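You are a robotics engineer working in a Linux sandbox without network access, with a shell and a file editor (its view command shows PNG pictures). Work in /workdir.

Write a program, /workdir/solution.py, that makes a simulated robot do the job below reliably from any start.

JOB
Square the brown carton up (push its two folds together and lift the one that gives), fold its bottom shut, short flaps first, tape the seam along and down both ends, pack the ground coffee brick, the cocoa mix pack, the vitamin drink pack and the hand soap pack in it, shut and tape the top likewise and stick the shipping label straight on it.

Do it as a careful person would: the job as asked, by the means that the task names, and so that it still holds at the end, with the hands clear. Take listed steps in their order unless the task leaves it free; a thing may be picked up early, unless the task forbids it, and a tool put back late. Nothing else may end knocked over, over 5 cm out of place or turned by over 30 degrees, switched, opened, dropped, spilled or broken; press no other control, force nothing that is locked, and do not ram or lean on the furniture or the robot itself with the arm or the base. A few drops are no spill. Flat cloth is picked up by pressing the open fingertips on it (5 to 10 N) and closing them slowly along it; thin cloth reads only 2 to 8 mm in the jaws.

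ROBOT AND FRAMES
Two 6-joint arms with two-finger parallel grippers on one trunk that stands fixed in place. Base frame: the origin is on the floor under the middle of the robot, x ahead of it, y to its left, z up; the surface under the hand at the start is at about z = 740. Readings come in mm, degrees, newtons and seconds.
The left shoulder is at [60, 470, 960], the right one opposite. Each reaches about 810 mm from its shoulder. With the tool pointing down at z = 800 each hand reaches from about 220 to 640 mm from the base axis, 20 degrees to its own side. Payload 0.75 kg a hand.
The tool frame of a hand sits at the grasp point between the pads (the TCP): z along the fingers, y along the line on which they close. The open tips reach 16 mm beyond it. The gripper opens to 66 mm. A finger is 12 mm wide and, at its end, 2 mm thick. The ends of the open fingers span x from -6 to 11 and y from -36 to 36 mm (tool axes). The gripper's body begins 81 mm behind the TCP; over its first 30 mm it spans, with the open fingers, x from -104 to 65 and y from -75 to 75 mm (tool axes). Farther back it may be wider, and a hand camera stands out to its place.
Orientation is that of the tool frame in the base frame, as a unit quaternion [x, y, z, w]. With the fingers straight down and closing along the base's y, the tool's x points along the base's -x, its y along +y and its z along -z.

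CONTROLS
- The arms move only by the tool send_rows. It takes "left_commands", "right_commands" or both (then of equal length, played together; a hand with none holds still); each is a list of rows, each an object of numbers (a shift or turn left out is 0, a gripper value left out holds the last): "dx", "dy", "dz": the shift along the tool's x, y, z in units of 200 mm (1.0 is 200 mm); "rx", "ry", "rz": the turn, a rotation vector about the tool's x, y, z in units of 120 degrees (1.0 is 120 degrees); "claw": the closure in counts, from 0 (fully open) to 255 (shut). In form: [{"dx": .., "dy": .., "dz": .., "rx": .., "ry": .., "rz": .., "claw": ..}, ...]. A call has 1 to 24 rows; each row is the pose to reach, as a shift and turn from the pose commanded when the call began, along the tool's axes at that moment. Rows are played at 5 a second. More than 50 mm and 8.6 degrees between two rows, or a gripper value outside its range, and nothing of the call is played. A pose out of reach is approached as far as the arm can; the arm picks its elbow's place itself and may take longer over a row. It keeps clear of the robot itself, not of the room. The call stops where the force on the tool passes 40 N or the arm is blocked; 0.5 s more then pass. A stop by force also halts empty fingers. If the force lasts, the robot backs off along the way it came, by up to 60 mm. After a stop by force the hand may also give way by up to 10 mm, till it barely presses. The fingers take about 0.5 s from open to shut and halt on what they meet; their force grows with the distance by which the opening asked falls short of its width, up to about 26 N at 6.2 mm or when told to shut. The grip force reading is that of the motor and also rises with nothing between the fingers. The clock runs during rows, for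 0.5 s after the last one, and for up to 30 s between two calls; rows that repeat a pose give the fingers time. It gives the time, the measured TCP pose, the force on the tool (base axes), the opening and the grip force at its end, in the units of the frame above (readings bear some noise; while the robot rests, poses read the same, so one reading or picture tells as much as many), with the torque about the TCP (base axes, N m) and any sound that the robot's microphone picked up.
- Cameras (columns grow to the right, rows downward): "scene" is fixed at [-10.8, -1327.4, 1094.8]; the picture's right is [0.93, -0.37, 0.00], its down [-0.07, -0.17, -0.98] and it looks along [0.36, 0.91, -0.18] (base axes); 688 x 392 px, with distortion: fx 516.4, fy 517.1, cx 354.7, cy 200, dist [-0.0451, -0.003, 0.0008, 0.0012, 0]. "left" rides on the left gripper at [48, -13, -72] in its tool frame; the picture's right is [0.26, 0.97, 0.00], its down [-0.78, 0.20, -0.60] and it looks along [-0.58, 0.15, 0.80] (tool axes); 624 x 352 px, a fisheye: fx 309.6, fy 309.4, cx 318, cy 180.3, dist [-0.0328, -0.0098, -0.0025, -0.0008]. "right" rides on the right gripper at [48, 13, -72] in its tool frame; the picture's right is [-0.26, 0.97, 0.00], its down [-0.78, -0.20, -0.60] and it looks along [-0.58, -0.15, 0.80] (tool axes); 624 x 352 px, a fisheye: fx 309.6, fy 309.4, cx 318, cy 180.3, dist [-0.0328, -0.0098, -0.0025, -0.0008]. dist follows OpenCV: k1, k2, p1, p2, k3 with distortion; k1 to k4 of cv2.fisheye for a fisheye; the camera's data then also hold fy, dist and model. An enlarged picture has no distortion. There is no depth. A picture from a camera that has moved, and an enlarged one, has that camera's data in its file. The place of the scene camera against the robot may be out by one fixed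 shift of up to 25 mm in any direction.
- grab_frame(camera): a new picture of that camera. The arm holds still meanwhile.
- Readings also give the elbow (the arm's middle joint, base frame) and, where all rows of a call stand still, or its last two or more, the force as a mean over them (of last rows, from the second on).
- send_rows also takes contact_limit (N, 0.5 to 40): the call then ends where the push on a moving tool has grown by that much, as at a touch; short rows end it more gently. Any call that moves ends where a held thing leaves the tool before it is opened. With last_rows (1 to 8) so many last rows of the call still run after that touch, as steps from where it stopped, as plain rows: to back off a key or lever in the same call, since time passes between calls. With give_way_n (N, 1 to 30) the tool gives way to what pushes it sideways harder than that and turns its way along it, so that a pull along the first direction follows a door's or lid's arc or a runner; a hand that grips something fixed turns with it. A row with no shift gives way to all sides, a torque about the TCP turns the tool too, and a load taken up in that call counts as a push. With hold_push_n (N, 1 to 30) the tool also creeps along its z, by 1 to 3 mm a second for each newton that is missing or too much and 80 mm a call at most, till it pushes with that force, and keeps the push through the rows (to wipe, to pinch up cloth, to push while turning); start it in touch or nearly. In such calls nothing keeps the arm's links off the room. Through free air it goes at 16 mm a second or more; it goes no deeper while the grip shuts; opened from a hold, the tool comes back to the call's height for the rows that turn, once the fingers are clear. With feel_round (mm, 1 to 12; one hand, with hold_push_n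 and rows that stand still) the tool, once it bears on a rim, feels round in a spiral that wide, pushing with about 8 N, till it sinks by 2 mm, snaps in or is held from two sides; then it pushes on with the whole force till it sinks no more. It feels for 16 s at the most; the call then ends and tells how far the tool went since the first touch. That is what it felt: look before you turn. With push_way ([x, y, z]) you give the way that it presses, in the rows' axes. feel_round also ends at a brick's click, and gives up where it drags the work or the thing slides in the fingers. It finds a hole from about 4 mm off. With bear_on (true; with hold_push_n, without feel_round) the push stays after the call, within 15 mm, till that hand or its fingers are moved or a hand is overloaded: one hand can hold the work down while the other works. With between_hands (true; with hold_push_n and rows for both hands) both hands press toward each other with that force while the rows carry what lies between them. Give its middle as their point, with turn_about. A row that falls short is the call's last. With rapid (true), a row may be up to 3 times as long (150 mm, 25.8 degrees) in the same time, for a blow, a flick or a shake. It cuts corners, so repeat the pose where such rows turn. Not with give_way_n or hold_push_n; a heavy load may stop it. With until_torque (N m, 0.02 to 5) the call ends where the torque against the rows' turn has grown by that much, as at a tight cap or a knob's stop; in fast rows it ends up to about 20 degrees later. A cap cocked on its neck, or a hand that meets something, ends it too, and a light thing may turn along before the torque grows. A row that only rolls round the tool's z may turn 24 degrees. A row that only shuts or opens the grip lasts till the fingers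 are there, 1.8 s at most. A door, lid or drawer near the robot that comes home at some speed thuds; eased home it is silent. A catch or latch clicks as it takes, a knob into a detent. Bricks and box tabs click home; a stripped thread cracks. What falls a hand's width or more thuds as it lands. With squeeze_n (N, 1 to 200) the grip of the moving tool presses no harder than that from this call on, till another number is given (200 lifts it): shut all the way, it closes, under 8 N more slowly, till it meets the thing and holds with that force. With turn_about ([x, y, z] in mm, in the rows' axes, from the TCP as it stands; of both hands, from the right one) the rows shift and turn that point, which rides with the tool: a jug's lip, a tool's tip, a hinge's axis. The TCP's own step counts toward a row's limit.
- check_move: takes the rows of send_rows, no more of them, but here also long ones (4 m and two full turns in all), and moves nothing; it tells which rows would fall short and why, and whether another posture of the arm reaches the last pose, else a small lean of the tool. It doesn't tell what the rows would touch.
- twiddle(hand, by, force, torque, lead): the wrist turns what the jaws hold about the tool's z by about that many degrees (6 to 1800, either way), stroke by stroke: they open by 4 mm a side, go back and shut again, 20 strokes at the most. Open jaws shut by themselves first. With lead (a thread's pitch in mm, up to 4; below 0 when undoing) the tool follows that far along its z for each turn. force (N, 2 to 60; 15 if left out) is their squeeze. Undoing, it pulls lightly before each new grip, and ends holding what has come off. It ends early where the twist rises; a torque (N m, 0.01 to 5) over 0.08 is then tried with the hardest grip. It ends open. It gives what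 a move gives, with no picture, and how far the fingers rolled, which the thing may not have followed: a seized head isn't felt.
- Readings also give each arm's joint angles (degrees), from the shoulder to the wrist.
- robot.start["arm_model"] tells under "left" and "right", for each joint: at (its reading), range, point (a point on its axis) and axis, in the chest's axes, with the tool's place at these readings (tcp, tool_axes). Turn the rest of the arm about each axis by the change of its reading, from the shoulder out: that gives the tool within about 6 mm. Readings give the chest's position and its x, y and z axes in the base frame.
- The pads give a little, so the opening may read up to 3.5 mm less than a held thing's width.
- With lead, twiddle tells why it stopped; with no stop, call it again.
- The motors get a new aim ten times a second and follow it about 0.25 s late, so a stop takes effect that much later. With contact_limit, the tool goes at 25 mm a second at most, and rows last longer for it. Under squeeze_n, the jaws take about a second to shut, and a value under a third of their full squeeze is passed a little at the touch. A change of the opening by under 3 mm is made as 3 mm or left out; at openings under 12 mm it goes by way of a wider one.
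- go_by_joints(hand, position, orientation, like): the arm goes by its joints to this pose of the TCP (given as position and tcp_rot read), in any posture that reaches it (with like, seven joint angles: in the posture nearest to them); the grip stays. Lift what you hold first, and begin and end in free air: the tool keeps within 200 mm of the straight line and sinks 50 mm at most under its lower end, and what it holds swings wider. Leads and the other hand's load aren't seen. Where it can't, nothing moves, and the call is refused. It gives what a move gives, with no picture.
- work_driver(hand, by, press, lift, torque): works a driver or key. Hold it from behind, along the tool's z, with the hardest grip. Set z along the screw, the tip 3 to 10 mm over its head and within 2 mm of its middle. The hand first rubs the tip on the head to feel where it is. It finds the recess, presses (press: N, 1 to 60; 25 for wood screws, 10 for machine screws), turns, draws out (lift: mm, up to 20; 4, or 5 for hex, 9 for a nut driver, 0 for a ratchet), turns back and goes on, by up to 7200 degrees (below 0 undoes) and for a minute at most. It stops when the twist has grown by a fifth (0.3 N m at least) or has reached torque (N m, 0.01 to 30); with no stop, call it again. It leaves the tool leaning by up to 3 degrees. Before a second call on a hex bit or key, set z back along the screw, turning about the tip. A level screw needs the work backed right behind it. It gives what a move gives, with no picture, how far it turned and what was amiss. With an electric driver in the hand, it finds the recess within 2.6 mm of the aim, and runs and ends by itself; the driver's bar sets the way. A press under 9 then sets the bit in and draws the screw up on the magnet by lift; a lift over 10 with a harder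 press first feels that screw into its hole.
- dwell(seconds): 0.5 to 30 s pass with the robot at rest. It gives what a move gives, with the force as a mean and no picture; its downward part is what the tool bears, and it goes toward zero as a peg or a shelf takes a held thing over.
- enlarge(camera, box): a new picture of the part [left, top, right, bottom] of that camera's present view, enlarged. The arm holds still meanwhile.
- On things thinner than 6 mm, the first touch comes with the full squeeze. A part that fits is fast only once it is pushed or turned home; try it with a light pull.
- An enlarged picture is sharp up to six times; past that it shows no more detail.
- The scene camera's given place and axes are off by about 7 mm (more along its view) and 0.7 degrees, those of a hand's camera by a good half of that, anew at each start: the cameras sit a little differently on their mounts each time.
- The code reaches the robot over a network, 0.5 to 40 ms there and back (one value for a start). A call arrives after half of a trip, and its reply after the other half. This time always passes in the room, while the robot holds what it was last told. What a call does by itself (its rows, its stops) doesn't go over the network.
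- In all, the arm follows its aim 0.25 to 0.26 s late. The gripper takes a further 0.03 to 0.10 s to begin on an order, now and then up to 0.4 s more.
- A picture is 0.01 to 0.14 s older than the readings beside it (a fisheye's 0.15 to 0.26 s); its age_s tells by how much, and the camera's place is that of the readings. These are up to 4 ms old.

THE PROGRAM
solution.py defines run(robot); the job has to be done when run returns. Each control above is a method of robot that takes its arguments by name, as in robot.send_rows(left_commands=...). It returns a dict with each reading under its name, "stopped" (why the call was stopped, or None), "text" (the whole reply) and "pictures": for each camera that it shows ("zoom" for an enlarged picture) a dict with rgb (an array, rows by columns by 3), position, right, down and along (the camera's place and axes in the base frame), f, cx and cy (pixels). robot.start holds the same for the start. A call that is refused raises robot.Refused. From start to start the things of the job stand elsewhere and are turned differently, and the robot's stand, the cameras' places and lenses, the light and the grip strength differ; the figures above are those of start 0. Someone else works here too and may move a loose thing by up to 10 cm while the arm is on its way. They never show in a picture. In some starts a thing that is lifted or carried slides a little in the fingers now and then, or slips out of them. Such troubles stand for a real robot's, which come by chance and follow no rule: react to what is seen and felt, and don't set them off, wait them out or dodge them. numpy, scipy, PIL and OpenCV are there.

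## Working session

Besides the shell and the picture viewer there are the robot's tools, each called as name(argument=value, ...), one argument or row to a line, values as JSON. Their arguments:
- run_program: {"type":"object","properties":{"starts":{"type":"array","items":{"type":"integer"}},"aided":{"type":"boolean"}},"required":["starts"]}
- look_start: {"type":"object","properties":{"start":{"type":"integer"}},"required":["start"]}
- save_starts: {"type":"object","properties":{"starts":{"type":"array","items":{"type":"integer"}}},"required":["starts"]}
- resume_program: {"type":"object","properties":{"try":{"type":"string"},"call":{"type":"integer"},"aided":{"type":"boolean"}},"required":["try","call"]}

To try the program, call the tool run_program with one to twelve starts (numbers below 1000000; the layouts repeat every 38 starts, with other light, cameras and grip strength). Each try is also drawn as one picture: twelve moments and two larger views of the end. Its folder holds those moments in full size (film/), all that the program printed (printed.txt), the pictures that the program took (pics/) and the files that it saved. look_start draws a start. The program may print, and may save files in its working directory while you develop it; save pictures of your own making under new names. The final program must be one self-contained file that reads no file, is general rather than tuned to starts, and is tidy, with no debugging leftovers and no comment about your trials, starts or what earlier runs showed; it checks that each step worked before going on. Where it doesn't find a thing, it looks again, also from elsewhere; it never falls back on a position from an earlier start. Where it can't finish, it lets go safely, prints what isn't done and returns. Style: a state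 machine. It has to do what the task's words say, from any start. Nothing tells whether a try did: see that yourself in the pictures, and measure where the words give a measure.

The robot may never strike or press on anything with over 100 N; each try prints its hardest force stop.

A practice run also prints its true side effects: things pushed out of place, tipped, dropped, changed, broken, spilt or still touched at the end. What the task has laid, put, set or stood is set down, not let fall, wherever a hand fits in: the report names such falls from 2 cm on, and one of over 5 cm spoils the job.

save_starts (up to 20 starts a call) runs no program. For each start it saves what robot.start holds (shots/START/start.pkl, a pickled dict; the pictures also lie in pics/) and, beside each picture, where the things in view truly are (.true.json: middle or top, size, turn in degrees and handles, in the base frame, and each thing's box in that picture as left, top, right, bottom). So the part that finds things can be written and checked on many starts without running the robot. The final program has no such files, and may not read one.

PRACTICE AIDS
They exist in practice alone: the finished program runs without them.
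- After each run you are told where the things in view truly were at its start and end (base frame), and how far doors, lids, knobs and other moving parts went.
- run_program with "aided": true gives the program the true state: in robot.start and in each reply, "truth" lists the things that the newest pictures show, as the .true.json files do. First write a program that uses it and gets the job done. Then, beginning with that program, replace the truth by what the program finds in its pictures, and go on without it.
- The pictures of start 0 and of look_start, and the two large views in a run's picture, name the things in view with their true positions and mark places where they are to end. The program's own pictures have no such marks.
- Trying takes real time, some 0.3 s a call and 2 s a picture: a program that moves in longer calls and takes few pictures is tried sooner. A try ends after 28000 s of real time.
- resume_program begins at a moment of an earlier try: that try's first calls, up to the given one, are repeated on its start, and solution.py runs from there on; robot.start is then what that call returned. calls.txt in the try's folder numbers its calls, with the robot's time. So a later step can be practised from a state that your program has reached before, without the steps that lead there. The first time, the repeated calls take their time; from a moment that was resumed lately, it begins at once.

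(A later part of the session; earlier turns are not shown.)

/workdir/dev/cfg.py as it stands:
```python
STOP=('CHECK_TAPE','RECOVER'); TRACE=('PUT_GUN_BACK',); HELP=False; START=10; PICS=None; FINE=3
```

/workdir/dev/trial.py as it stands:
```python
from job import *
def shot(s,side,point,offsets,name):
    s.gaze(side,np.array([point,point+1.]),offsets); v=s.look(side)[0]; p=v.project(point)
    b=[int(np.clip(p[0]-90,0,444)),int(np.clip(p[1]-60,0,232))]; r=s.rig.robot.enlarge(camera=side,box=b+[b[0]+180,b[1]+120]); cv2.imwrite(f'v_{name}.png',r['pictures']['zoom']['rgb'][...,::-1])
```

```bash
cd /workdir; cat src/i_*.py; cat dev/exp.py; cat solution.py
```

```text
# ---------------------------------------------------------------------------------------------
# The state machine
# ---------------------------------------------------------------------------------------------

class State(Enum):
    LOOK_ROUND = auto()
    MAKE_ROOM = auto()
    SLIDE_CARTON = auto()
    SQUARE_UP = auto()
    CHECK_SQUARE = auto()
    STAND_UP = auto()
    SPREAD_FLAPS = auto()
    FOLD_SHORT_FLAPS = auto()
    FOLD_LONG_FLAPS = auto()
    FETCH_GUN = auto()
    TAPE_SEAM = auto()
    PUT_GUN_BACK = auto()
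    CHECK_TAPE = auto()
    TURN_OVER = auto()
    CHECK_TURN = auto()
    PACK = auto()
    CLEAR_WAY = auto()
    FETCH_LABEL = auto()
    STICK_LABEL = auto()
    PRESS_LABEL = auto()
    RECOVER = auto()
    GIVE_UP = auto()
    DONE = auto()


# Where the job is taken up again after trouble, if not in the state that had it.
FALLBACK = {State.SQUARE_UP: State.CHECK_SQUARE, State.STAND_UP: State.CHECK_SQUARE,
            State.FOLD_LONG_FLAPS: State.FOLD_SHORT_FLAPS, State.FETCH_GUN: State.PUT_GUN_BACK,
            State.TAPE_SEAM: State.PUT_GUN_BACK, State.TURN_OVER: State.CHECK_TURN, State.FETCH_LABEL: State.CLEAR_WAY}
FAULTS = Trouble, ValueError, LookupError, ArithmeticError
MOST_TROUBLES, MOST_VISITS, MOST_TAPE_PASSES = 5, 30, 4
END_UP = {"upturned": "bottom", "upright": "top"}


class Job(Worker):
    """Each state has a method of its name, which returns the next state."""

    def __init__(self, robot):
        super().__init__(robot)
        self.state = self.resume = State.LOOK_ROUND
        self.visits, self.troubles, self.passes = Counter(), Counter(), Counter()
        self.gun_place = None
        self.undone = ["squaring the carton up", "taping the bottom", *(f"packing the {pack.name}" for pack in self.packs),
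                       "taping the top", "sticking the label on"]

    def run(self):
        while self.state is not State.DONE:
            self.visits[self.state] += 1
            try:
                if self.visits[self.state] > MOST_VISITS:
                    self.state = State.GIVE_UP
                self.state = self.step()
            except FAULTS as trouble:
                print(f"{self.state.name}: {trouble}")
                if not isinstance(trouble, Trouble): import traceback; print(traceback.format_exc()) #DEV
                self.troubles[self.state] += 1
                if self.state is not State.RECOVER:
                    self.resume = FALLBACK.get(self.state, self.state)
                self.state = State.RECOVER if self.troubles[self.state] < MOST_TROUBLES else State.GIVE_UP
        print("Not done: " + ", ".join(self.undone) if self.undone else "The job is done.")

    def step(self):
        return getattr(self, self.state.name.lower())()

    def tick_off(self, task):
        self.undone = [other_task for other_task in self.undone if other_task != task]

    def recover(self):
        for side in (RIGHT, LEFT):
            self.free_hand(side)
        for side in SIDES:
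            self.rig.wake(side)
        held = self.rig[LEFT].held
        if held and held.thing in self.packs:
            self.set_down(held.thing, held.thing.frame())
        self.rest(*(side for side in SIDES if not self.rig[side].held))
        return self.resume

    def give_up(self):
        for side in (RIGHT, LEFT):
            with contextlib.suppress(*FAULTS):
                self.free_hand(side)
                held = self.rig[side].held
                if held and held.thing in self.things():
                    self.set_down(held.thing, self.gun_place if held.thing is self.gun else held.thing.frame())
                self.rest(side)
        return State.DONE

    def look_round(self):
        for side in SIDES:
            self.rig.wake(side)
        self.survey()
        self.gun_place = self.gun.frame()
        self.choose_spots()
        self.rest(RIGHT)
        return State.MAKE_ROOM

    def make_room(self):
        """Parks the packs that lie where the carton is to be worked on."""
        for pack in self.packs:
            if not pack.sure:
                self.locate(pack, LEFT)
        zones = self.work_zones()
        waiting = [pack for pack in self.packs if pack.moves < 1 and clearance(skin(pack.boxes(), 15), zones) < -6]
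        if not waiting:
            self.rest(LEFT)
            return State.SLIDE_CARTON
        pack, grip, spot = self.next_to_park(waiting) or (waiting[0], None, None)
        if grip is None:
            self.nudge(pack)
        elif self.take(pack, grip):
            self.set_down(pack, pack.frame(spot))
            pack.moves += 1
        return State.MAKE_ROOM

    def slide_carton(self):
        """Slides the flat carton to the squaring spot: one hand shifts it, two hands turn it."""
        carton = self.carton
        self.locate(carton, RIGHT)
        _, shifted, turned, goal = self.slide_plan()
        turn, far = wrap(turned.values[2] - carton.values[2]), norm(shifted.middle() - carton.middle()) > 30
        if abs(turn) < 1 and norm(goal.middle() - carton.middle()) < 12:
            return State.SQUARE_UP
        if abs(turn) < 1 or far:
            stages, points = [carton, shifted, goal if abs(turn) < 1 else shifted], {RIGHT: vec(10, 0, 8)}
        else:
            angles = np.linspace(0, np.clip(turn, -65, 65), 6)[1:]
            stages = [carton] + [carton.centred(shifted.middle(), carton.values[2] + angle) for angle in angles]
            points = turning_points(carton, stages[-1])
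        self.drag({side: drag_ways(side, [at(stage.frame(), point) for stage in stages]) for side, point in points.items()}, 8)
        carton.values = stages[-1].values
        self.rest(LEFT)
        return State.SLIDE_CARTON

    def square_up(self):
        carton = self.carton
        wall = 2 if carton.stance == "flat" else carton.values[Carton.WALL]
        self.meet_folds(wall, (0, -1, 1)[(self.visits[self.state] - 1) % 3])
        self.push_open(wall)
        self.lean_over()
        return State.CHECK_SQUARE

    def check_square(self):
        carton = self.carton
        spot = carton.values[:3] if carton.lies() else self.squaring_spot
        self.inspect(*(carton.moved(spot, stance, wall, [0] * 4)
                       for stance, wall in (("tube", 84), ("tube", 55), ("tube", 28), ("flat", 2))))
        if carton.stance == "flat":
            return State.SLIDE_CARTON
        if carton.lies() and carton.values[Carton.WALL] < 68:
            return State.SQUARE_UP
        self.tick_off("squaring the carton up")
        return State.STAND_UP if carton.lies() else State.SPREAD_FLAPS

    def stand_up(self):
        self.quarter_turn()
        return State.CHECK_SQUARE

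    def spread_flaps(self):
        """Draws the standing carton to where it is to be packed or shut, and spreads its long flaps."""
        self.inspect()
        packing = self.carton.stance == "upright" and not all(pack.packed() for pack in self.packs)
        self.spread_at(self.packing_spot if packing else self.closing_spot)
        self.rest(LEFT)
        return State.PACK if packing else State.FOLD_SHORT_FLAPS

    def fold_short_flaps(self):
        carton = self.carton
        self.inspect(*(carton.moved(carton.values[:3], flaps=(80, 80, left, 48)) for left in (-32, 48)
                       if carton.values[Carton.RIGHT_FLAP] > 0))
        for flap in (Carton.FAR, Carton.NEAR):
            if carton.values[flap] < 50:
                self.fold_short(flap)
                return State.FOLD_SHORT_FLAPS
        return State.FOLD_LONG_FLAPS

    def fold_long_flaps(self):
        carton = self.carton
        self.rest(RIGHT)
        shorts_free = carton.values[Carton.LEFT_FLAP] < 20
        if shorts_free:
            self.hold_shorts()
        self.fold_long(RIGHT)
        if shorts_free:
            self.withdraw([LEFT], 90, 15)
        self.fold_long(LEFT)
        self.leave_flap(LEFT)
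        carton.values[Carton.LEFT_FLAP] = 50
        self.span_seam()
        self.leave_flap(RIGHT)
        return State.FETCH_GUN

    def fetch_gun(self):
        self.inspect()
        self.locate(self.gun, RIGHT)
        self.gun_place = self.gun.frame()
        return State.TAPE_SEAM if self.take(self.gun, GUN_GRIP) else State.FETCH_GUN

    def tape_seam(self):
        self.passes[self.carton.stance] += 1
        self.tape_far_end()
        self.tape_near_end()
        self.rest(LEFT)
        return State.PUT_GUN_BACK

    def put_gun_back(self):
        if self.rig[RIGHT].held:
            self.rig[RIGHT].held.values[:] = 0
            self.set_down(self.gun, self.gun_place)
        self.locate(self.gun, RIGHT)
        if np.less(gap_between(self.gun.frame(), self.gun_place), (25, 15)).all():
            return State.CHECK_TAPE
        self.take(self.gun, GUN_GRIP)
        return State.PUT_GUN_BACK

    def check_tape(self):
        """Goes on if the tape is whole. If not, the seam is taped again."""
        carton = self.carton
        self.inspect(carton.moved(carton.values[:3], flaps=(80, 80, 48, 48)))
        if max(carton.values[Carton.LEFT_FLAP:]) < 75:
            return State.FOLD_LONG_FLAPS
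        carton.values[Carton.FAR:] = 90
        gaps = self.tape_gaps()
        if not gaps:
            self.tick_off(f"taping the {END_UP[carton.stance]}")
        elif self.passes[carton.stance] < MOST_TAPE_PASSES:
            print("The tape has a gap at the " + " and the ".join(gaps))
            self.rest(RIGHT)
            self.span_seam()
            return State.FETCH_GUN
        return State.TURN_OVER if carton.stance == "upturned" else State.CLEAR_WAY

    def turn_over(self):
        self.half_turn()
        self.rest(LEFT)
        return State.CHECK_TURN

    def check_turn(self):
        carton = self.carton
        self.inspect(*(carton.moved(carton.values[:3], stance, flaps=[angle] * 4)
                       for stance, angle in (("upright", 0), ("upturned", 90)) if stance != carton.stance))
        return State.SPREAD_FLAPS if carton.stance == "upright" else State.TURN_OVER

    def pack(self):
        self.inspect()
        self.look_inside()
        self.rest(RIGHT)
        for pack in self.packs:
            if pack.packed():
                self.tick_off(f"packing the {pack.name}")
                continue
            if not pack.sure:
                self.locate(pack, LEFT)
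            grip = self.packing_grip(pack)
            if grip is None:
                self.nudge(pack)
            elif self.take(pack, grip):
                self.stow(pack)
            self.rest(LEFT)
            return State.PACK
        return State.SPREAD_FLAPS

    def clear_way(self):
        """Draws the carton aside if it stands in the left hand's way to the label."""
        carton = self.carton
        self.inspect()
        self.rest(RIGHT)
        self.locate(self.feeder, LEFT)
        spot = self.labelling_spot()
        if norm(spot - carton.values[:3]) < 1 or self.visits[self.state] > 3:
            return State.FETCH_LABEL
        self.rest(LEFT)
        self.drag({RIGHT: [[top_press(RIGHT, at(stage.mouth(), 2 * Z), 10) for stage in (carton, carton.moved(spot))]]}, 12)
        carton.values[:3] = spot
        return State.CLEAR_WAY

    def fetch_label(self):
        self.peel_label()
        return State.STICK_LABEL

    def stick_label(self):
        arm = self.rig[LEFT]
        if not arm.held:
            return State.PRESS_LABEL
        self.approach(LEFT, [sticking_way(self.carton.label_place())], step=24)
        self.rig.settle(LEFT)
        for height in (230, 300):
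            self.gaze(RIGHT, arm.held.landmarks(), [vec(x, y, height) for x in (0, 50, 100) for y in (-40, -90)])
            views = self.look(RIGHT)
            arm.held.values[:] = 0
            if self.measure(arm.held, views, (20, 12, 7, 4, 3)) > FITS:
                self.measure(self.carton, views, plain=0.15)
                self.lay_label()
                self.rest(LEFT)
                return State.PRESS_LABEL
        arm.held, self.feeder.has_label = None, True
        self.rest(LEFT)
        return State.CLEAR_WAY

    def press_label(self):
        """Presses the label on all over, and checks that it lies straight."""
        carton = self.carton
        self.dab_label([(along, across) for along in (38, 0, -38) for across in (-20, 20)], 8)
        self.withdraw([RIGHT], 0, 40)
        self.inspect()
        label = Label(carton.label_place())
        self.gaze(RIGHT, label.landmarks(), [vec(x, y, 260) for x in (0, -50, 50) for y in (-40, -90)])
        found = self.measure(label, self.look(RIGHT), (20, 12, 7, 4, 3)) > FITS
        if found and np.less(gap_between(label.frame(), carton.label_place()), (15, 5)).all():
            self.tick_off("sticking the label on")
        self.rest(RIGHT)
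        return State.DONE


def run(robot):
    Job(robot).run()
"""Practice harness round job.Job: checkpoints, logs of the views, comparison with the truth."""
import pickle, time, os, glob, importlib
import job
from job import *
np.set_printoptions(precision=1,suppress=True,linewidth=190)
class Spy:
    def __init__(s,robot,n=0,truth=None):
        s.robot=robot; s.n=n; s.start=robot.start; s.Refused=robot.Refused; s.truth=truth or {}; s.fresh=set(); s.pics={}; s.clock=robot.start.get('clock',0); s.note(robot.start)
    def note(s,r):
        if 'truth' in r:
            for t in r['truth']: s.truth[t['name']]=t
            s.fresh={t['name'] for t in r['truth']}
        s.clock=r.get('clock',s.clock)
    def __getattr__(s,name):
        def f(**kw):
            s.n+=1; r=getattr(s.robot,name)(**kw); s.note(r); s.pics.update(r.get('pictures') or {})
            for l in r['text'].split('\n'):
                if l.startswith(('stopped','heard')) or 'out of reach' in l or 'itself' in l: print(f'   ! {s.n} {l[:130]}')
            return r
        return f
def snapshot(j):
    spy=j.rig.robot; j.rig.robot=None; b=pickle.dumps((j,spy.truth)); j.rig.robot=spy; return b
def run(robot):
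    import dev
    dev.run(robot)
import sys
sys.path.insert(0,'/workdir/dev')
def run(robot):
    import exp, contextlib, traceback
    with open('out.txt','w') as f, contextlib.redirect_stdout(f):
        try: exp.run(robot)
        except Exception: print(traceback.format_exc()[-900:])
```

```bash
cd /workdir; cat dev/dev.py; cat build.sh vs.sh; ls an runs 2>/dev/null | tr '\n' ' '; nproc; free -g
```

```text
from exp import *
import cfg
def true_place(T,t):
    if isinstance(t,Pack): a=T[t.name]; return vec(*a['centre'][:2],a['yaw'])
    if isinstance(t,Carton): a=T['brown carton']; return vec(*a['centre'][:2],a['yaw'])
    if isinstance(t,(Feeder,Label)): a=T['shipping label']; return vec(*a['centre'][:2],a['yaw']+90)
    a=T['red tape gun']; return vec(*at(flat_pose(*a['centre'][:2],a['yaw']),[142,-51,0])[:2],a['yaw'])
def i_(v): return str(np.round(v).astype(int).tolist()).replace(' ','')
class DevRig(Rig):
    def send(s,steps,options):
        n=len(next(iter(steps.values()))); k=getattr(cfg,'FINE',0) or n
        for i in range(0,n,k):
            try: Rig.send(s,{a:b[i:i+k] for a,b in steps.items()},options)
            finally: DevRig.job.trace(steps)
class Dev(Job):
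    def say(s,*a): print(f'  {s.rig.robot.n}',*a,flush=True)
    def look(s,*sides):
        spy=s.rig.robot; V=Job.look(s,*sides)
        meta=[dict(side=v.arm.side,png=cv2.imencode('.png',spy.pics[v.arm.side]['rgb'])[1],f=v.focus[0],fy=v.focus[1],cx=v.middle[0],cy=v.middle[1],dist=v.distortion[-2::-1]) for i,v in enumerate(V)]
        os.makedirs('looks',exist_ok=True); pickle.dump((snapshot(s),meta),open(f'looks/{spy.n:04d}.pkl','wb')); return V
    def measure(s,thing,views,*a,**k):
        v0=thing.values.copy(); ok=Job.measure(s,thing,views,*a,**k); T=s.rig.robot.truth; e=''
        try:
            if isinstance(thing,Held): e='err'+i_(at(thing.frame(),at(inv(thing.thing.frame()),thing.thing.middle()))-T[thing.name.replace('tape gun','red tape gun')]['centre'])
            elif isinstance(thing,Carton) and s.carton.stance!='flat': return ok
            else: d=thing.values[:3]-true_place(T,thing); d[2]=wrap(d[2],180); e='err'+i_(d)
        except KeyError: pass
        s.say('see',thing.name[:6],('' if ok>FITS else 'BAD ')+'%d/%d'%s.support,i_(thing.values),'by',i_(thing.values-v0),e); return ok
    def true_carton(s):
        T=s.rig.robot.truth; a=T.get('brown carton')
        if not a: return ''
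        o=f"T{i_(a['centre'])} yaw {a['yaw']:.0f} tilt {a['tilt']:.0f} "
        o+=' '.join(f"{n.split()[2][0]}{n.split()[3][0].upper()}{v['now']:.0f}" for n,v in sorted(T.items()) if 'now' in v and n.startswith('brown') and abs(v['now'])>.9 and ('wall' not in n or 'left' in n))
        return o
    def zoom(s,P,w=getattr(cfg,"W",80),name=None):
        spy=s.rig.robot; c=pickle.load(open(f'/workdir/shots/{cfg.START}/start.pkl','rb'))['pictures']['scene']; d=P-c['position']; z=d@c['along']
        x,y=c['cx']+c['f']*(d@c['right'])/z,c['cy']+c['f']*(d@c['down'])/z
        r=spy.robot.enlarge(camera='scene',box=[int(x-w/2),int(y-w*.4),int(x+w/2),int(y+w*.4)]); spy.n+=1
        cv2.imwrite(f'v_{name or spy.n}.png',r['pictures']['zoom']['rgb'][...,::-1])
    def trace(s,steps):
        spy=s.rig.robot
        if s.state.name not in cfg.TRACE: return
        if cfg.PICS and (P:=cfg.PICS(s,steps)) is not None: s.zoom(P)
        F=inv(s.carton.frame() if s.carton.lies() else s.carton.mouth()); o=''
        for k in steps: a=s.rig[k]; o+=f"{k[0]}{i_(at(F@a.tool(),END))} lag{i_(F[:3,:3]@a.lag())} F{i_(F[:3,:3]@a.force)} w{a.width:.0f} "
        h=s.rig[RIGHT].held
        if h and h.name=='tape gun' and s.state.name!='TAPE_SEAM':
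            t=spy.truth['red tape gun']; M=inv(s.rig[RIGHT].tool()); c,hd=at(M,t['centre']),at(M,t['handles'][0]); d=unit((c-hd)*(1,0,1))
            s.say('roller gun z %.0f tilt %d'%(t['centre'][2],t['tilt']),'pivot %.0f along %.0f depth %.0f'%(np.degrees(np.arctan2(d[2],d[0]))-30,-hd@d,hd[0]*d[2]-hd[2]*d[0]),'y %.0f %.0f'%(c[1],hd[1]),'w',s.rig[RIGHT].width,'g',i_(10*M[:3,:3]@-Z),'red tape gun' in spy.fresh); return
        if h and h.name=='tape gun' and RIGHT in steps:
            t=spy.truth['red tape gun']; G=h.frame(); c=at(G,[-142,51,0]); e=unit(vec(*t['centre'])-t['handles'][0]); a=unit(c-at(G,[-235,34,0]))
            R=turn_matrix(np.degrees(np.cross(a,e))); tr=vec(*t['centre'])+R@(G[:3,3]-c)
            tv=s.true_values(); C=s.carton.moved(tv[:3]).mouth(); Ft=inv(C); ar=s.rig[RIGHT]
            s.say('roller',i_(at(F,G[:3,3])),'true',i_(at(Ft,tr)),'tilt %.0f'%np.degrees(np.arctan2(-(R@G[:3,0])[2],(Ft[:3,:3]@R@G[:3,0])[0])),'lag',i_(F[:3,:3]@ar.lag()),'w%.1f'%ar.width,'box',i_(np.r_[at(F,C[:3,3])[:2],tv[2]-s.carton.values[2],spy.truth['brown carton']['centre'][2]%100])); return
        if 'LABEL' in s.state.name:
            t=spy.truth['shipping label']; tv=s.true_values(); L=s.carton.moved(tv[:3]).label_place()
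            s.say(o,'label',i_(at(inv(L),t['centre'])),'yaw %.0f tilt %.0f'%(wrap(t['yaw']+90-tv[2],180),t['tilt']),i_(np.array(t['foot_top_z'])-L[2,3]),'box',i_(tv[:3])); return
        s.say(o,s.true_carton())
    def step(s):
        DevRig.job=s; s.rig.__class__=DevRig
        spy=s.rig.robot; os.makedirs('ck',exist_ok=True); open(f'ck/{spy.n:04d}_{s.state.name}_t{spy.clock:.0f}.pkl','wb').write(snapshot(s))
        print(f'{spy.n} t={spy.clock:.0f} {s.state.name}',flush=True)
        if s.state.name in cfg.STOP and spy.n!=s.first: raise SystemError('stop')
        return Job.step(s)
    def true_values(s):
        T=s.rig.robot.truth; a=T['brown carton']; c=s.carton; th=T['brown carton left wall']['now']
        if c.lies(): return np.r_[a['centre'][:2],a['yaw'],th,0,0,0,0]
        end='top' if c.stance=='upright' else 'bottom'; yaw=wrap(a['yaw'],180); th=180-th if end=='top' else th; sn,cs=sincos(th)
        mid=vec(*a['centre'])-rot(Z,yaw)@vec(75*cs,75*sn+1.8,0); names=('right','left','front','back') if end=='top' else ('left','right','front','back')
        return np.r_[mid[:2],yaw,th,[T.get(f'brown carton {n} {end} flap',{'now':np.nan})['now'] for n in names]]
    def inspect(s,*guesses):
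        Job.inspect(s,*guesses); t=s.true_values(); e=np.nan_to_num(s.carton.values-t); e[2]=wrap(e[2],180)
        s.say('insp %.2f'%s.share,s.carton.stance[:5],i_(s.carton.values),'err',i_(e),'' if s.rig.robot.truth['brown carton']['tilt'] in (0,90) else 'tilt %s'%s.rig.robot.truth['brown carton']['tilt'])
def load_ck(f):
    j,truth=pickle.load(open(f,'rb'))
    class R: start=pickle.load(open('/workdir/shots/0/start.pkl','rb'))
    n=Job(R)
    for a,b in [(j,n),(j.rig,n.rig)]+list(zip(j.things(),n.things()))+[(j.rig[k],n.rig[k]) for k in SIDES]:
        for k,v in b.__dict__.items(): a.__dict__.setdefault(k,v)
    if j.packing_spot is None and j.closing_spot is not None:
        keep=j.closing_spot,j.squaring_spot; j.choose_spots(); j.closing_spot,j.squaring_spot=keep
    return j,truth
def run(robot):
    if robot.start.get('clock',0)>0:
        def d(f):
            if abs(int(f.split('_t')[-1][:-4])-robot.start['clock'])>4: return 1e9
            j=pickle.load(open(f,'rb'))[0]; return round(sum(norm(j.rig[k].reported[:3,3]-robot.start[k+'_position']) for k in SIDES),1) if 'left_position' in robot.start else 0
        f=min(sorted(glob.glob('/workdir/runs/*/ck/*'),reverse=True),key=d); j,truth=load_ck(f); print(d(f),end=' ')
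        if d(f)>8: raise Exception('no checkpoint')
        print('from',f); j.rig.robot=Spy(robot,int(f.split('/')[-1][:4]),truth); j.visits.clear()
    else: j=Dev(Spy(robot))
    j.first=j.rig.robot.n
    try: j.run()
    except SystemError: pass
import trial
if hasattr(trial,'patch'): trial.patch(Dev)
def halt(*a,**k): raise SystemError('halt')
for n in getattr(cfg,'HALT',()): setattr(Dev,n,halt)
#!/bin/bash
cd /workdir; cat src/[a-z]_*.py > dev/job.py; python3 -c "import ast;ast.parse(open('/workdir/dev/job.py').read())"; wc -l dev/job.py
#!/bin/bash
cd /workdir; python - "$@" <<'P'
import sys,glob; sys.path.insert(0,'dev')
from draw import *
n=sorted(glob.glob('runs/*'))[-1][:8]; F=sorted(glob.glob(n+'*/v_*.png')); w=int(sys.argv[2]) if len(sys.argv)>2 else 500
ims=[cv2.imread(f)[...,::-1] for f in F]; sheet([cv2.resize(i,(w,w*2//3),interpolation=cv2.INTER_AREA) for i in ims],int(sys.argv[1])); print([f[-9:] for f in F])
P
an: cal1.pkl cal1.py cal2.py cal3.py col.pkl col.py col2.py design.py drop.py drop2.py dry.py erect.py fric.py fric2.py gun1.py hist.py insp.py lab.py layouts.py lv.py packfit.py plan1.py plat.py prof.py sag.pkl sag.py sag2.py sag3.py spots.py sub.py sum.py sv.py sv2.py t1.py tab2.py tables.py tapes.py tc.py tips.py tips2.py tp2.py turn.py turn1.py turn2.py  runs: 002_start0 003_start0 004_start18 005_start18 006_start18 007_start18 007_start5 008_start18 009_start19 010_start19 011_start19 012_start19 013_start18 014_start18 015_start18 016_start18 017_start18 018_start18 019_start18 020_start18 021_start18 022_start18 023_start18 024_start18 025_start18 026_start18 027_start18 028_start18 029_start18 030_start18 031_start18 032_start18 033_start18 034_start18 035_start18 036_start18 037_start18 038_start18 039_start18 040_start18 041_start18 042_start18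 043_start18 044_start18 045_start18 046_start18 047_start18 048_start18 049_start18 050_start18 051_start18 052_start18 053_start18 054_start18 055_start18 056_start1 056_start13 056_start3 056_start6 057_start0 057_start13 057_start15 057_start17 057_start3 057_start5 057_start6 057_start9 058_start10 058_start2 058_start4 058_start8 059_start0 059_start13 059_start2 059_start4 060_start13 061_start13 062_start13 063_start13 064_start13 065_start13 066_start13 067_start13 068_start0 068_start13 068_start4 069_start13 070_start13 071_start13 072_start13 073_start13 074_start13 075_start13 076_start13 077_start13 078_start13 079_start13 080_start13 081_start13 082_start13 083_start13 084_start0 084_start13 084_start3 084_start5 085_start3 086_start3 087_start3 088_start3 089_start3 090_start0 090_start13 090_start2 090_start5 091_start0 091_start1 091_start2 091_start4 091_start5 091_start6 091_start7 091_start8 092_start0 092_start1 092_start2 092_start4 092_start5 092_start6 092_start7 092_start8 093_start2 094_start0 095_start6 096_start1 096_start10 096_start11 096_start12 096_start2 096_start3 096_start5 096_start9 097_start9 098_start9 099_start10 100_start10 2
               total        used        free      shared  buff/cache   available
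Mem:               3           0           3           0           0           3
Swap:              0           0           0
```

```bash
cd /workdir; cat src/d_*.py; cat dev/off.py; cat an/tc.py
```

```text
# ---------------------------------------------------------------------------------------------
# Measuring in pictures
# ---------------------------------------------------------------------------------------------

def above(value, limit, softness):
    return np.clip(0.5 + (value - limit) / softness, 0, 1)


def chroma(rgb):
    logs = np.log(rgb + 4)
    return logs[..., 0] - logs[..., 1], logs[..., 1] - logs[..., 2]


def card_chroma(views, carton=None):
    """The carton's colour as one camera shows it: the densest bright tan in its pictures, or on the flat carton."""
    rgb = np.concatenate([view.rgb.reshape(-1, 3) for view in views])
    if carton:
        points = at(carton.frame(), list(itertools.product(range(-100, 251, 5), range(-115, 116, 5), [10])))
        rgb = np.concatenate([sample(view.rgb, view.project(points[view.sees(points)])) for view in views])
    rgb = rgb[(rgb[:, 0] > 110) & (rgb[:, 0] < 248)]
    counts, a_bins, b_bins = np.histogram2d(*chroma(rgb), (40, 36), ((0.13, 0.33), (0.26, 0.44)), weights=rgb[:, 1] ** 2)
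    i, j = np.unravel_index(cv2.GaussianBlur(counts, (0, 0), 1.5).argmax(), counts.shape)
    return (a_bins[i] + 0.0025, b_bins[j] + 0.0025) if counts.any() else views[0].arm.card


def tint_map(rgb, card, tint):
    """How much each pixel has the named colour, 0 to 1. Colours are told relative to the carton's."""
    a, b = chroma(rgb)
    burnt = rgb.min(2) > 235
    a, b, light = np.where(burnt, -0.21, a - card[0]), np.where(burnt, -0.31, b - card[1]), rgb.max(2)
    redness = a - 0.75 * b
    border = 0.2 * b + 0.17 - 0.22 * above(rgb[..., 0], 243, 10)    # of yellow and orange; glare cuts the red off
    tests = {
        "card": lambda: (above(0.06, redness, 0.04), above(b, -0.11, 0.05), above(0.2, b, 0.1), above(a, -0.26, 0.1)),
        "wood": lambda: (above(redness, 0.06, 0.04), above(0.32, redness, 0.1), above(0.22, b, 0.1), above(b, -0.3, 0.1)),
        "yellow": lambda: (above(-0.15, redness, 0.06), above(b, 0.1, 0.1), above(border, a, 0.05), above(a, -0.28, 0.08)),
        "orange": lambda: (above(b, 0.11, 0.06), above(a, border, 0.05), above(b + 0.22, a, 0.1)),
        "tape": lambda: (above(b, 0.11, 0.06), above(a, 0.2 * b - 0.05, 0.05), above(b + 0.15, a, 0.1)),
        "purple": lambda: (above(-0.5, b, 0.15), above(redness, 0.33, 0.1)),
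        "green": lambda: (above(-0.36, a, 0.15), above(b, -0.3, 0.1)),
        "red": lambda: (above(redness, 0.5, 0.2), above(0.25, b, 0.1), above(b, -0.5, 0.1)),
        "white": lambda: (above(-0.19, b, 0.06), above(-0.12, a, 0.06), above(a, -0.36, 0.06), above(light, 160, 40)),
    }[tint]()
    result = np.prod(tests + (above(light, 30, 20),), axis=0).astype(np.float32)
    return result if tint in ("card", "wood", "red") else without_lettering(result)


def without_lettering(shares):
    """Fills each patch of a tint up to its convex hull."""
    mask = cv2.morphologyEx((shares > 0.5).astype(np.uint8), cv2.MORPH_OPEN, np.ones((3, 3)))
    mask = cv2.morphologyEx(mask, cv2.MORPH_CLOSE, cv2.getStructuringElement(cv2.MORPH_ELLIPSE, (9, 9)))
    filled = np.zeros_like(shares)
    for patch in cv2.findContours(mask, cv2.RETR_EXTERNAL, cv2.CHAIN_APPROX_SIMPLE)[0]:
        cv2.fillConvexPoly(filled, cv2.convexHull(patch), 1)
    return np.maximum(shares, cv2.erode(filled, np.ones((3, 3))))


def sample(image, pixels):
    """The image's values at the pixels (columns, rows); zero outside of it."""
    shape, count = pixels.shape[:-1], pixels.size // 2
    grid = np.zeros((-(-max(count, 1) // 1000) * 1000, 2), np.float32)
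    grid[:count] = np.clip(pixels.reshape(-1, 2), -9, 9999)
    values = cv2.remap(image, grid.reshape(-1, 1000, 2), None, cv2.INTER_LINEAR)
    return values.reshape(-1, *image.shape[2:])[:count].reshape(shape + image.shape[2:])


class View:
    """A picture of a hand's camera, with where the arms stood for it."""

    def __init__(self, picture, rig, side):
        self.arm, self.q = rig[side], rig[side].q.copy()
        self.rgb = cv2.GaussianBlur(picture["rgb"].astype(np.float32), (0, 0), 0.7)
        self.focus, self.middle = vec(picture["f"], picture["fy"]), vec(picture["cx"], picture["cy"])
        self.distortion = np.r_[picture["dist"][::-1], 1]
        self.jitter = np.zeros(6)
        self.tints = {}
        self.free = self.free_pixels(rig)

    def camera(self, errors=None, jitter=None):
        jitter = self.jitter if jitter is None else jitter
        errors = self.arm.errors if errors is None else errors
        return camera_pose(self.arm.side, self.q, errors) @ pose(jitter[:3], turn_matrix(jitter[3:]))

    def eye(self):
        return self.camera()[:3, 3]

    def project(self, points, camera=None):
        camera = self.camera() if camera is None else camera
        local = (points - camera[:3, 3]) @ camera[:3, :3]
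        radius = np.hypot(local[..., 0], local[..., 1]) + 1e-9
        angle = np.minimum(np.arctan2(radius, local[..., 2]), 1.4)
        return self.middle + self.focus * local[..., :2] * (angle * np.polyval(self.distortion, angle**2) / radius)[..., None]

    def rays(self, pixels):
        flat = (pixels - self.middle) / self.focus
        radius = np.linalg.norm(flat, axis=-1) + 1e-9
        angle = np.minimum(radius, 1.2)
        for _ in range(8):
            angle = np.minimum(radius / np.polyval(self.distortion, angle**2), 1.4)
        local = np.concatenate([flat * (np.sin(angle) / radius)[..., None], np.cos(angle)[..., None]], -1)
        return local @ self.camera()[:3, :3].T

    def free_pixels(self, rig):
        """1 where the picture shows neither the robot nor the lens's rim."""
        height, width = self.rgb.shape[:2]
        grid = np.stack(np.meshgrid(np.arange(2, width, 4), np.arange(2, height, 4)), -1).astype(float)
        opening = max(self.arm.width, 0)
        screens = finger_boxes(self.arm.tool(), opening, 2) + rig[other(self.arm.side)].own_boxes()
        covered = hidden(self.eye(), self.eye() + 500 * self.rays(grid).reshape(-1, 3), screens).reshape(grid.shape[:2])
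        covered |= np.linalg.norm(grid - self.middle, axis=-1) > 303
        covered = cv2.dilate(covered.astype(np.uint8), np.ones((3, 3)))
        return cv2.resize(1 - covered, (width, height), interpolation=cv2.INTER_NEAREST).astype(np.float32)

    def tint(self, name):
        if name not in self.tints:
            self.tints[name] = tint_map(self.rgb, self.arm.card, name)
        return self.tints[name]

    def sees(self, points, screens=()):
        return (sample(self.free, self.project(points)) > 0.99) & ~hidden(self.eye(), points, screens)


def contour(piece, eye, spacing):
    """Points on a part's outline as the eye sees it, with the outline's direction, in the part's frame."""
    half, local = piece.half, at(inv(piece.place), eye)
    if piece.kind == "disc":
        angles = np.linspace(0, 2 * np.pi, max(12, int(2 * np.pi * half[0] / spacing)), endpoint=False)
        ring = np.column_stack([np.cos(angles), np.sin(angles), 0 * angles])
        return ring * half[0] + Z * half[2] * np.sign(local[2]), np.cross(Z, ring)
    points, ways, thin = [], [], int(np.argmin(half))
    for k in range(3):
        i, j = (k + 1) % 3, (k + 2) % 3
        count = max(1, round(2 * half[k] / spacing))
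        for si, sj in ((1, 1), (1, -1), (-1, 1), (-1, -1)):
            if piece.kind == "solid":
                shown = (si * local[i] > half[i]) != (sj * local[j] > half[j])
            else:
                shown = k != thin and (si if thin == i else sj) * local[thin] > 0
            if shown:
                edge = np.zeros((count, 3))
                edge[:, i], edge[:, j] = si * half[i], sj * half[j]
                edge[:, k] = ((np.arange(count) + 0.5) / count * 2 - 1) * half[k]
                points.append(edge)
                ways.append(np.tile(np.eye(3)[k], (count, 1)))
    return (np.concatenate(points), np.concatenate(ways)) if points else (np.zeros((0, 3)), np.zeros((0, 3)))


class Outline:
    """The visible outline of one thing in one view, as points that are tied to its parts."""

    def __init__(self, view, thing, screens, spacing=9):
        self.view, self.thing = view, thing
        camera, parts = view.camera(), thing.parts(thing.values)
        eye = camera[:3, 3]
        found = [(i, *contour(p, eye, max(3, spacing * norm(p.place[:3, 3] - eye) / 310)))
                 for i, p in enumerate(parts) if p.kind]
        self.owner = np.concatenate([np.full(len(points), i) for i, points, _ in found])
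        self.local = np.concatenate([points for _, points, _ in found])
        places = np.array([p.place for p in parts])[self.owner]
        points = self.points(parts)
        ways = np.einsum("nij,nj->ni", places[:, :3, :3], np.concatenate([ways for _, _, ways in found]))
        outward = np.cross(ways, points - eye)
        outward /= np.linalg.norm(outward, axis=1, keepdims=True) + 1e-9
        outward *= np.where(((points - places[:, :3, 3]) * outward).sum(1) < 0, -1, 1)[:, None]
        own = [(p.place, p.half) for p in parts if p.kind != "disc"]
        keep = view.sees(points + 0.7 * outward, own + list(screens)) & (np.linalg.norm(points - eye, axis=1) < 650)
        self.owner, self.local, self.outward = self.owner[keep], self.local[keep], outward[keep]
        points, ways = points[keep], ways[keep]
        tinted = [(p.place, p.half) for p in parts if p.kind]
        self.outer = ~hidden(eye, eye + 9 * (points + 5 * self.outward - eye), tinted)
        self.pixels = view.project(points, camera)
        along = view.project(points + ways, camera) - self.pixels
        along /= np.linalg.norm(along, axis=1, keepdims=True) + 1e-9
        self.normals = np.column_stack([-along[:, 1], along[:, 0]])
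        flip = ((view.project(points + self.outward, camera) - self.pixels) * self.normals).sum(1) < 0
        self.normals[flip] *= -1

    def points(self, parts):
        places = np.array([p.place for p in parts])[self.owner]
        return np.einsum("nij,nj->ni", places[:, :3, :3], self.local) + places[:, :3, 3]

    def edges(self, radius, plain):
        """For each point, how far outward the picture's edge lies (pixels), and whether one was found.

        An edge is a change of colour where the thing's tint ends; plain is the weight of other changes.
        """
        step = 0.5 if radius < 8 else 1.0
        side = round(3 / step)
        offsets = step * np.arange(-round(radius / step) - side, round(radius / step) + side + 1)
        grid = self.pixels[:, None] + offsets[:, None] * self.normals[:, None]
        along = (self.normals[:, ::-1] * (1, -1))[:, None]
        colours = sum(sample(self.view.rgb, grid + k * along) for k in (-1.5, 0, 1.5)) / 3
        tints = np.cumsum(sample(self.view.tint(self.thing.tint), grid), 1)
        free = sample(self.view.free, grid) > 0.99
        count = len(offsets) - 2 * side

        def moved(array, by):
            return array[:, side + by:side + by + count]

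        near = max(1, round(0.5 / step))
        change = np.linalg.norm(moved(colours, near) - moved(colours, -near), axis=2) / (2 * near * step)
        change /= moved(colours, 0).mean(2) + 30
        ending = (moved(tints, -1) - moved(tints, -side) - moved(tints, side - 1) + moved(tints, 0)) / (side - 1)
        window = 1 - 0.5 * (offsets[side:-side] / radius) ** 2
        score = np.sqrt(change) * (plain + np.maximum(ending, 0)) * window * (moved(free, -side) & moved(free, side))
        rows, best = np.arange(len(score)), score.argmax(1)
        found = (score[rows, best] > 0.05) & (change[rows, best] > 0.025) & (best > 0) & (best < count - 1)
        for _ in range(2):
            best = np.clip(best, 1, count - 2)
            best = best - 1 + np.column_stack([change[rows, best + k] for k in (-1, 0, 1)]).argmax(1)
        best = np.clip(best, 1, count - 2)
        a, b, c = (change[rows, best + k] for k in (-1, 0, 1))
        return offsets[side + best] + step * np.clip(0.5 * (a - c) / np.minimum(a - 2 * b + c, -1e-9), -1, 1), found


ERROR_DOUBT = np.r_[[2.5] * 6, [15] * 3, [3.5] * 3, [0.45] * 3]
JITTER_DOUBT = vec(0.4, 0.4, 0.4, 0.08, 0.08, 0.08)


def fit(views, things, radii, screens=(), calibrate=False, plain=0.0):
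    """Moves the things, and with calibrate the arms' errors too, till their outlines lie on the pictures' edges.

    Returns, for each thing, how many points of its silhouette lie on an edge and how many are in view.
    """
    arms = list(dict.fromkeys(view.arm for view in views)) if calibrate else []
    blocks = [(thing, "values", thing.values.copy(), thing.doubt()) for thing in things]
    blocks += [(arm, "errors", np.zeros(15), ERROR_DOUBT) for arm in arms]
    blocks += [(view, "jitter", np.zeros(6), JITTER_DOUBT) for view in views]
    ends = np.cumsum([len(block[2]) for block in blocks])
    columns = {block[0]: np.arange(end - len(block[2]), end) for block, end in zip(blocks, ends)}
    expected, doubt = (np.concatenate([block[i] for block in blocks]) for i in (2, 3))
    support = {}
    for radius in radii:
        now = np.concatenate([getattr(owner, name) for owner, name, _, _ in blocks])
        variants = {thing: [thing.parts(thing.values + 0.02 * e) for e in np.vstack([0 * thing.values, np.eye(len(thing.values))])]
                    for thing in things}
        slopes, misses, support = [], [], {thing: np.zeros(2, int) for thing in things}
        for view in views:
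            camera = view.camera()
            cameras = [(columns[view][i], view.camera(jitter=view.jitter + 0.02 * e)) for i, e in enumerate(np.eye(6))]
            if calibrate:
                cameras += [(columns[view.arm][i], view.camera(view.arm.errors + 0.02 * e)) for i, e in enumerate(np.eye(15))]
            for thing in things:
                others = [(p.place, p.half) for o in things if o is not thing for p in variants[o][0]]
                outline = Outline(view, thing, others + list(screens))
                if len(outline.pixels) < 4:
                    continue
                offsets, found = outline.edges(radius, plain)
                support[thing] += (outline.outer & found & (np.abs(offsets) < 1.5)).sum(), outline.outer.sum()
                points = outline.points(variants[thing][0])
                moves = [(column, view.project(points, moved)) for column, moved in cameras]
                moves += [(column, view.project(outline.points(parts), camera))
                          for column, parts in zip(columns[thing], variants[thing][1:])]
                slope = np.zeros((len(points), len(now)))
                for column, pixels in moves:
                    slope[:, column] = ((pixels - outline.pixels) * outline.normals).sum(1) / 0.02
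                slopes.append(slope[found] * doubt)
                misses.append(offsets[found])
        if not slopes:
            break
        A, b, noise = np.concatenate(slopes), np.concatenate(misses), max(0.7, radius / 4)
        back = (expected - now) / np.maximum(doubt, 1e-9)
        change, weights = np.zeros(len(now)), np.ones(len(b))
        for widen in (3, 2, 1, 1, 1):
            weights = 1 / (1 + ((b - A @ change) / (noise * widen)) ** 2) / (2 * noise) ** 2
            change = np.linalg.solve(A.T @ (A * weights[:, None]) + np.eye(len(now)), A.T @ (weights * b) + back)
        for owner, name, _, _ in blocks:
            setattr(owner, name, (now + change * doubt)[columns[owner]])
    return support


Area = namedtuple("Area", "x y step")
WHOLE_TABLE = Area(np.arange(120, 860, 4.0), np.arange(-900, 760, 4.0), 4.0)


def area_round(place, radius, step=3.0):
    return Area(*(np.arange(middle - radius, middle + radius, step) for middle in place[:2]), step)


def cells_of(area, height):
    return np.stack(np.meshgrid(area.x, area.y, [height], indexing="ij"), -1)[:, :, 0]


def top_view(views, tint, height, area, screens=()):
    """A map of the level plane at this height: how much each cell has the tint, and by how many views it is seen."""
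    points = cells_of(area, height).reshape(-1, 3)
    total, count = np.zeros((2, len(points)))
    for view in views:
        near = np.flatnonzero(np.linalg.norm(points - view.eye(), axis=1) < 2.6 * (view.eye()[2] - height))
        near = near[view.sees(points[near], screens)]
        total[near] += sample(view.tint(tint), view.project(points[near]))
        count[near] += 1
    return (total / np.maximum(count, 1)).reshape(len(area.x), -1), count.reshape(len(area.x), -1)


def find(thing, views, area, taken=()):
    """Puts the thing where its footprint best matches the views from above. Returns the match, up to 1.

    Its middle is not looked for in the boxes that are taken.
    """
    shares, count = top_view(views, thing.tint, thing.top, area)
    shares *= np.minimum(count, 2) / min(2, len(views))
    allowed = np.all([distances(cells_of(area, TABLE + 10), *b) > 0 for b in taken], 0)
    tinted = [p for p in thing.parts(np.r_[0, 0, 0, thing.values[3:]]) if p.kind]
    corners = skin([(p.place, p.half) for p in tinted], 500)
    middle = np.r_[(corners.min(0) + corners.max(0))[:2] / 2, 0]
    cells = int(np.linalg.norm((corners - middle)[:, :2], axis=1).max() / area.step) + 6
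    grid = cells_of(Area(*[np.arange(-cells, cells + 1) * area.step] * 2, area.step), 0)
    best = -1
    for yaw in range(0, thing.period, 5):
        inside = np.zeros(grid.shape[:2], np.uint8)
        for p in tinted:
            local = (grid @ rot(Z, yaw) + middle + p.place[2, 3] * Z - p.place[:3, 3]) @ p.place[:3, :3]
            inside |= np.hypot(local[..., 0], local[..., 1]) < p.half[0] if p.kind == "disc" else \
                (np.abs(local) < p.half + 1).all(-1)
        ring = cv2.dilate(inside, np.ones((9, 9))) - inside
        match = cv2.filter2D(shares, -1, inside / inside.sum() - 0.8 * ring / ring.sum(), borderType=cv2.BORDER_CONSTANT)
        match = np.where(allowed, match, -1)
        if match.max() > best:
            best = match.max()
            i, j = np.unravel_index(match.argmax(), match.shape)
            thing.values = np.r_[vec(area.x[i], area.y[j]) - (rot(Z, yaw) @ middle)[:2], yaw, thing.values[3:]]
    return best


def search(thing, views):
    """The thing's values with the place, anywhere near its last one, at which its silhouette best covers its tint."""
    shifts = range(-140, 141, 20)
    spots = thing.values[:3] + np.array(list(itertools.product(shifts, shifts, range(-48, 49, 12))))
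    corners = at(inv(thing.frame()), thing.landmarks())
    points, cover = np.array([at(flat_pose(*spot), corners) for spot in spots]), np.zeros(len(spots))
    for view in views:
        gains = ((2 * view.tint(thing.tint) - 1) * view.free)[::4, ::4]
        for i, pixels in enumerate((view.project(points) / 4).round().astype(np.int32)):
            cover[i] += (gains * cv2.fillConvexPoly(np.zeros(gains.shape, np.uint8), cv2.convexHull(pixels), 1)).sum()
    return np.r_[spots[cover.argmax()], thing.values[3:]]


def tape_shows(view, points, across):
    """Whether both halves of the tape show at each of these points of its track: more orange or glossier than the card."""
    beside = (-50, -40, 40, 50)
    colours = sample(view.rgb, view.project(points[:, None] + np.outer((-15, -9, 9, 15, *beside), across)))
    orange, light = chroma(colours)[1], np.log(colours[..., 0] + 4)
    gains = np.maximum(orange[:, :4] - np.median(orange[:, 4:], 1)[:, None], light[:, :4] - light[:, 4:].max(1)[:, None])
    print("   gains", np.round(gains.reshape(-1, 2, 2).max(2).min(1) * 100).astype(int)) #DEV
    return (gains.reshape(-1, 2, 2).max(2) > 0.08).all(1)


def slit_darkness(carton, views):
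    """How much darker a flat carton is where the slits between its upper flaps should be, than beside them."""
    along = Carton.WIDTH - Carton.LENGTH / 2 + np.arange(-12, 12.1, 1.0)
    across = np.r_[-118:-58:4, 60:120:4]
    points = at(carton.frame(), np.stack(np.meshgrid(along, across, [10], indexing="ij"), -1).reshape(-1, 3))
    dips = [0]
    for view in views:
        seen = view.sees(points).reshape(len(along), -1).all(0)
        if seen.sum() > 5:
            profile = sample(view.rgb, view.project(points)).mean(1).reshape(len(along), -1)[:, seen].mean(1)
            dips.append(1 - profile.min() / np.median(profile))
    return np.mean(dips)


def table_limits(views):
    """The table's near and left edges, and boxes for the leaflet that stands at its back."""
    area = WHOLE_TABLE
    wood, count = top_view(views, "wood", TABLE, area)

    def edge(profile, places, low, high, otherwise):
        steps = np.convolve(profile, np.r_[[0.2] * 5, [-0.2] * 5], "same") * ((places > low) & (places < high))
        return places[steps.argmax()] if steps.max() > 0.25 else otherwise

    middle, beside = np.abs(area.y + 100) < 350, np.abs(area.x - 480) < 180
    near = edge(np.percentile(wood[:, middle], 60, axis=1), area.x, 150, 340, 200)
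    left = edge(-np.percentile(wood[beside], 60, axis=0), area.y, 180, 700, 450)
    last = np.array([area.x[(column > 0.2) & (area.x < 830)].max(initial=0) for column in wood.T])
    blocked = (last > 520) & (last < 800) & (area.y > -700) & (area.y < left - 50) & (count[area.x < 830][-1] > 0)
    leaflet = [box(pose((last[band][blocked[band]].min(), area.y[band].mean(), TABLE), rot(Y, 25)), (0, 150), span(100), (0, 330))
               for band in np.array_split(np.arange(len(last)), len(last) // 20) if blocked[band].sum() > 4]
    return near, left, leaflet
"""offline helpers"""
import sys; sys.path.insert(0,'/workdir/dev')
from draw import *
import dev, pickle, glob, time, os
np.set_printoptions(precision=1,suppress=True,linewidth=190)
def look(f,rig=None):
    b,meta=pickle.load(open(f,'rb')); j,truth=pickle.loads(b); d=os.path.dirname(os.path.dirname(f)); V=[]
    if rig is not None:
        for k in SIDES: rig[k].q=j.rig[k].q; rig[k].width=j.rig[k].width; rig[k].opening=j.rig[k].opening; rig[k].held=j.rig[k].held
    for m in meta:
        V.append(View(dict(m,rgb=cv2.imdecode(m['png'],1)),rig or j.rig,m['side']))
    return j,truth,V
def survey(d,n=8):
    F=sorted(glob.glob(f'/workdir/runs/{d}/looks/*.pkl'))[:n]; j,T,V=look(F[0])
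    for f in F[1:]: _,T,v=look(f,j.rig); V+=v
    for k in SIDES: j.rig[k].card=card_chroma([v for v in V if v.arm.side==k])
    return j,T,V
from dev import true_place, i_
import sys; sys.path.insert(0,'/workdir/dev')
from off import *
ims=[]
for a in sys.argv[2:]:
    r,n=a.split('@'); j,T,V=look(f'runs/{r}/looks/{int(n):04d}.pkl'); im=V[0].rgb.astype(np.uint8).copy(); cv2.putText(im,a,(5,15),0,.5,(0,255,0)); ims.append(im)
sheet(ims,int(sys.argv[1]))
```

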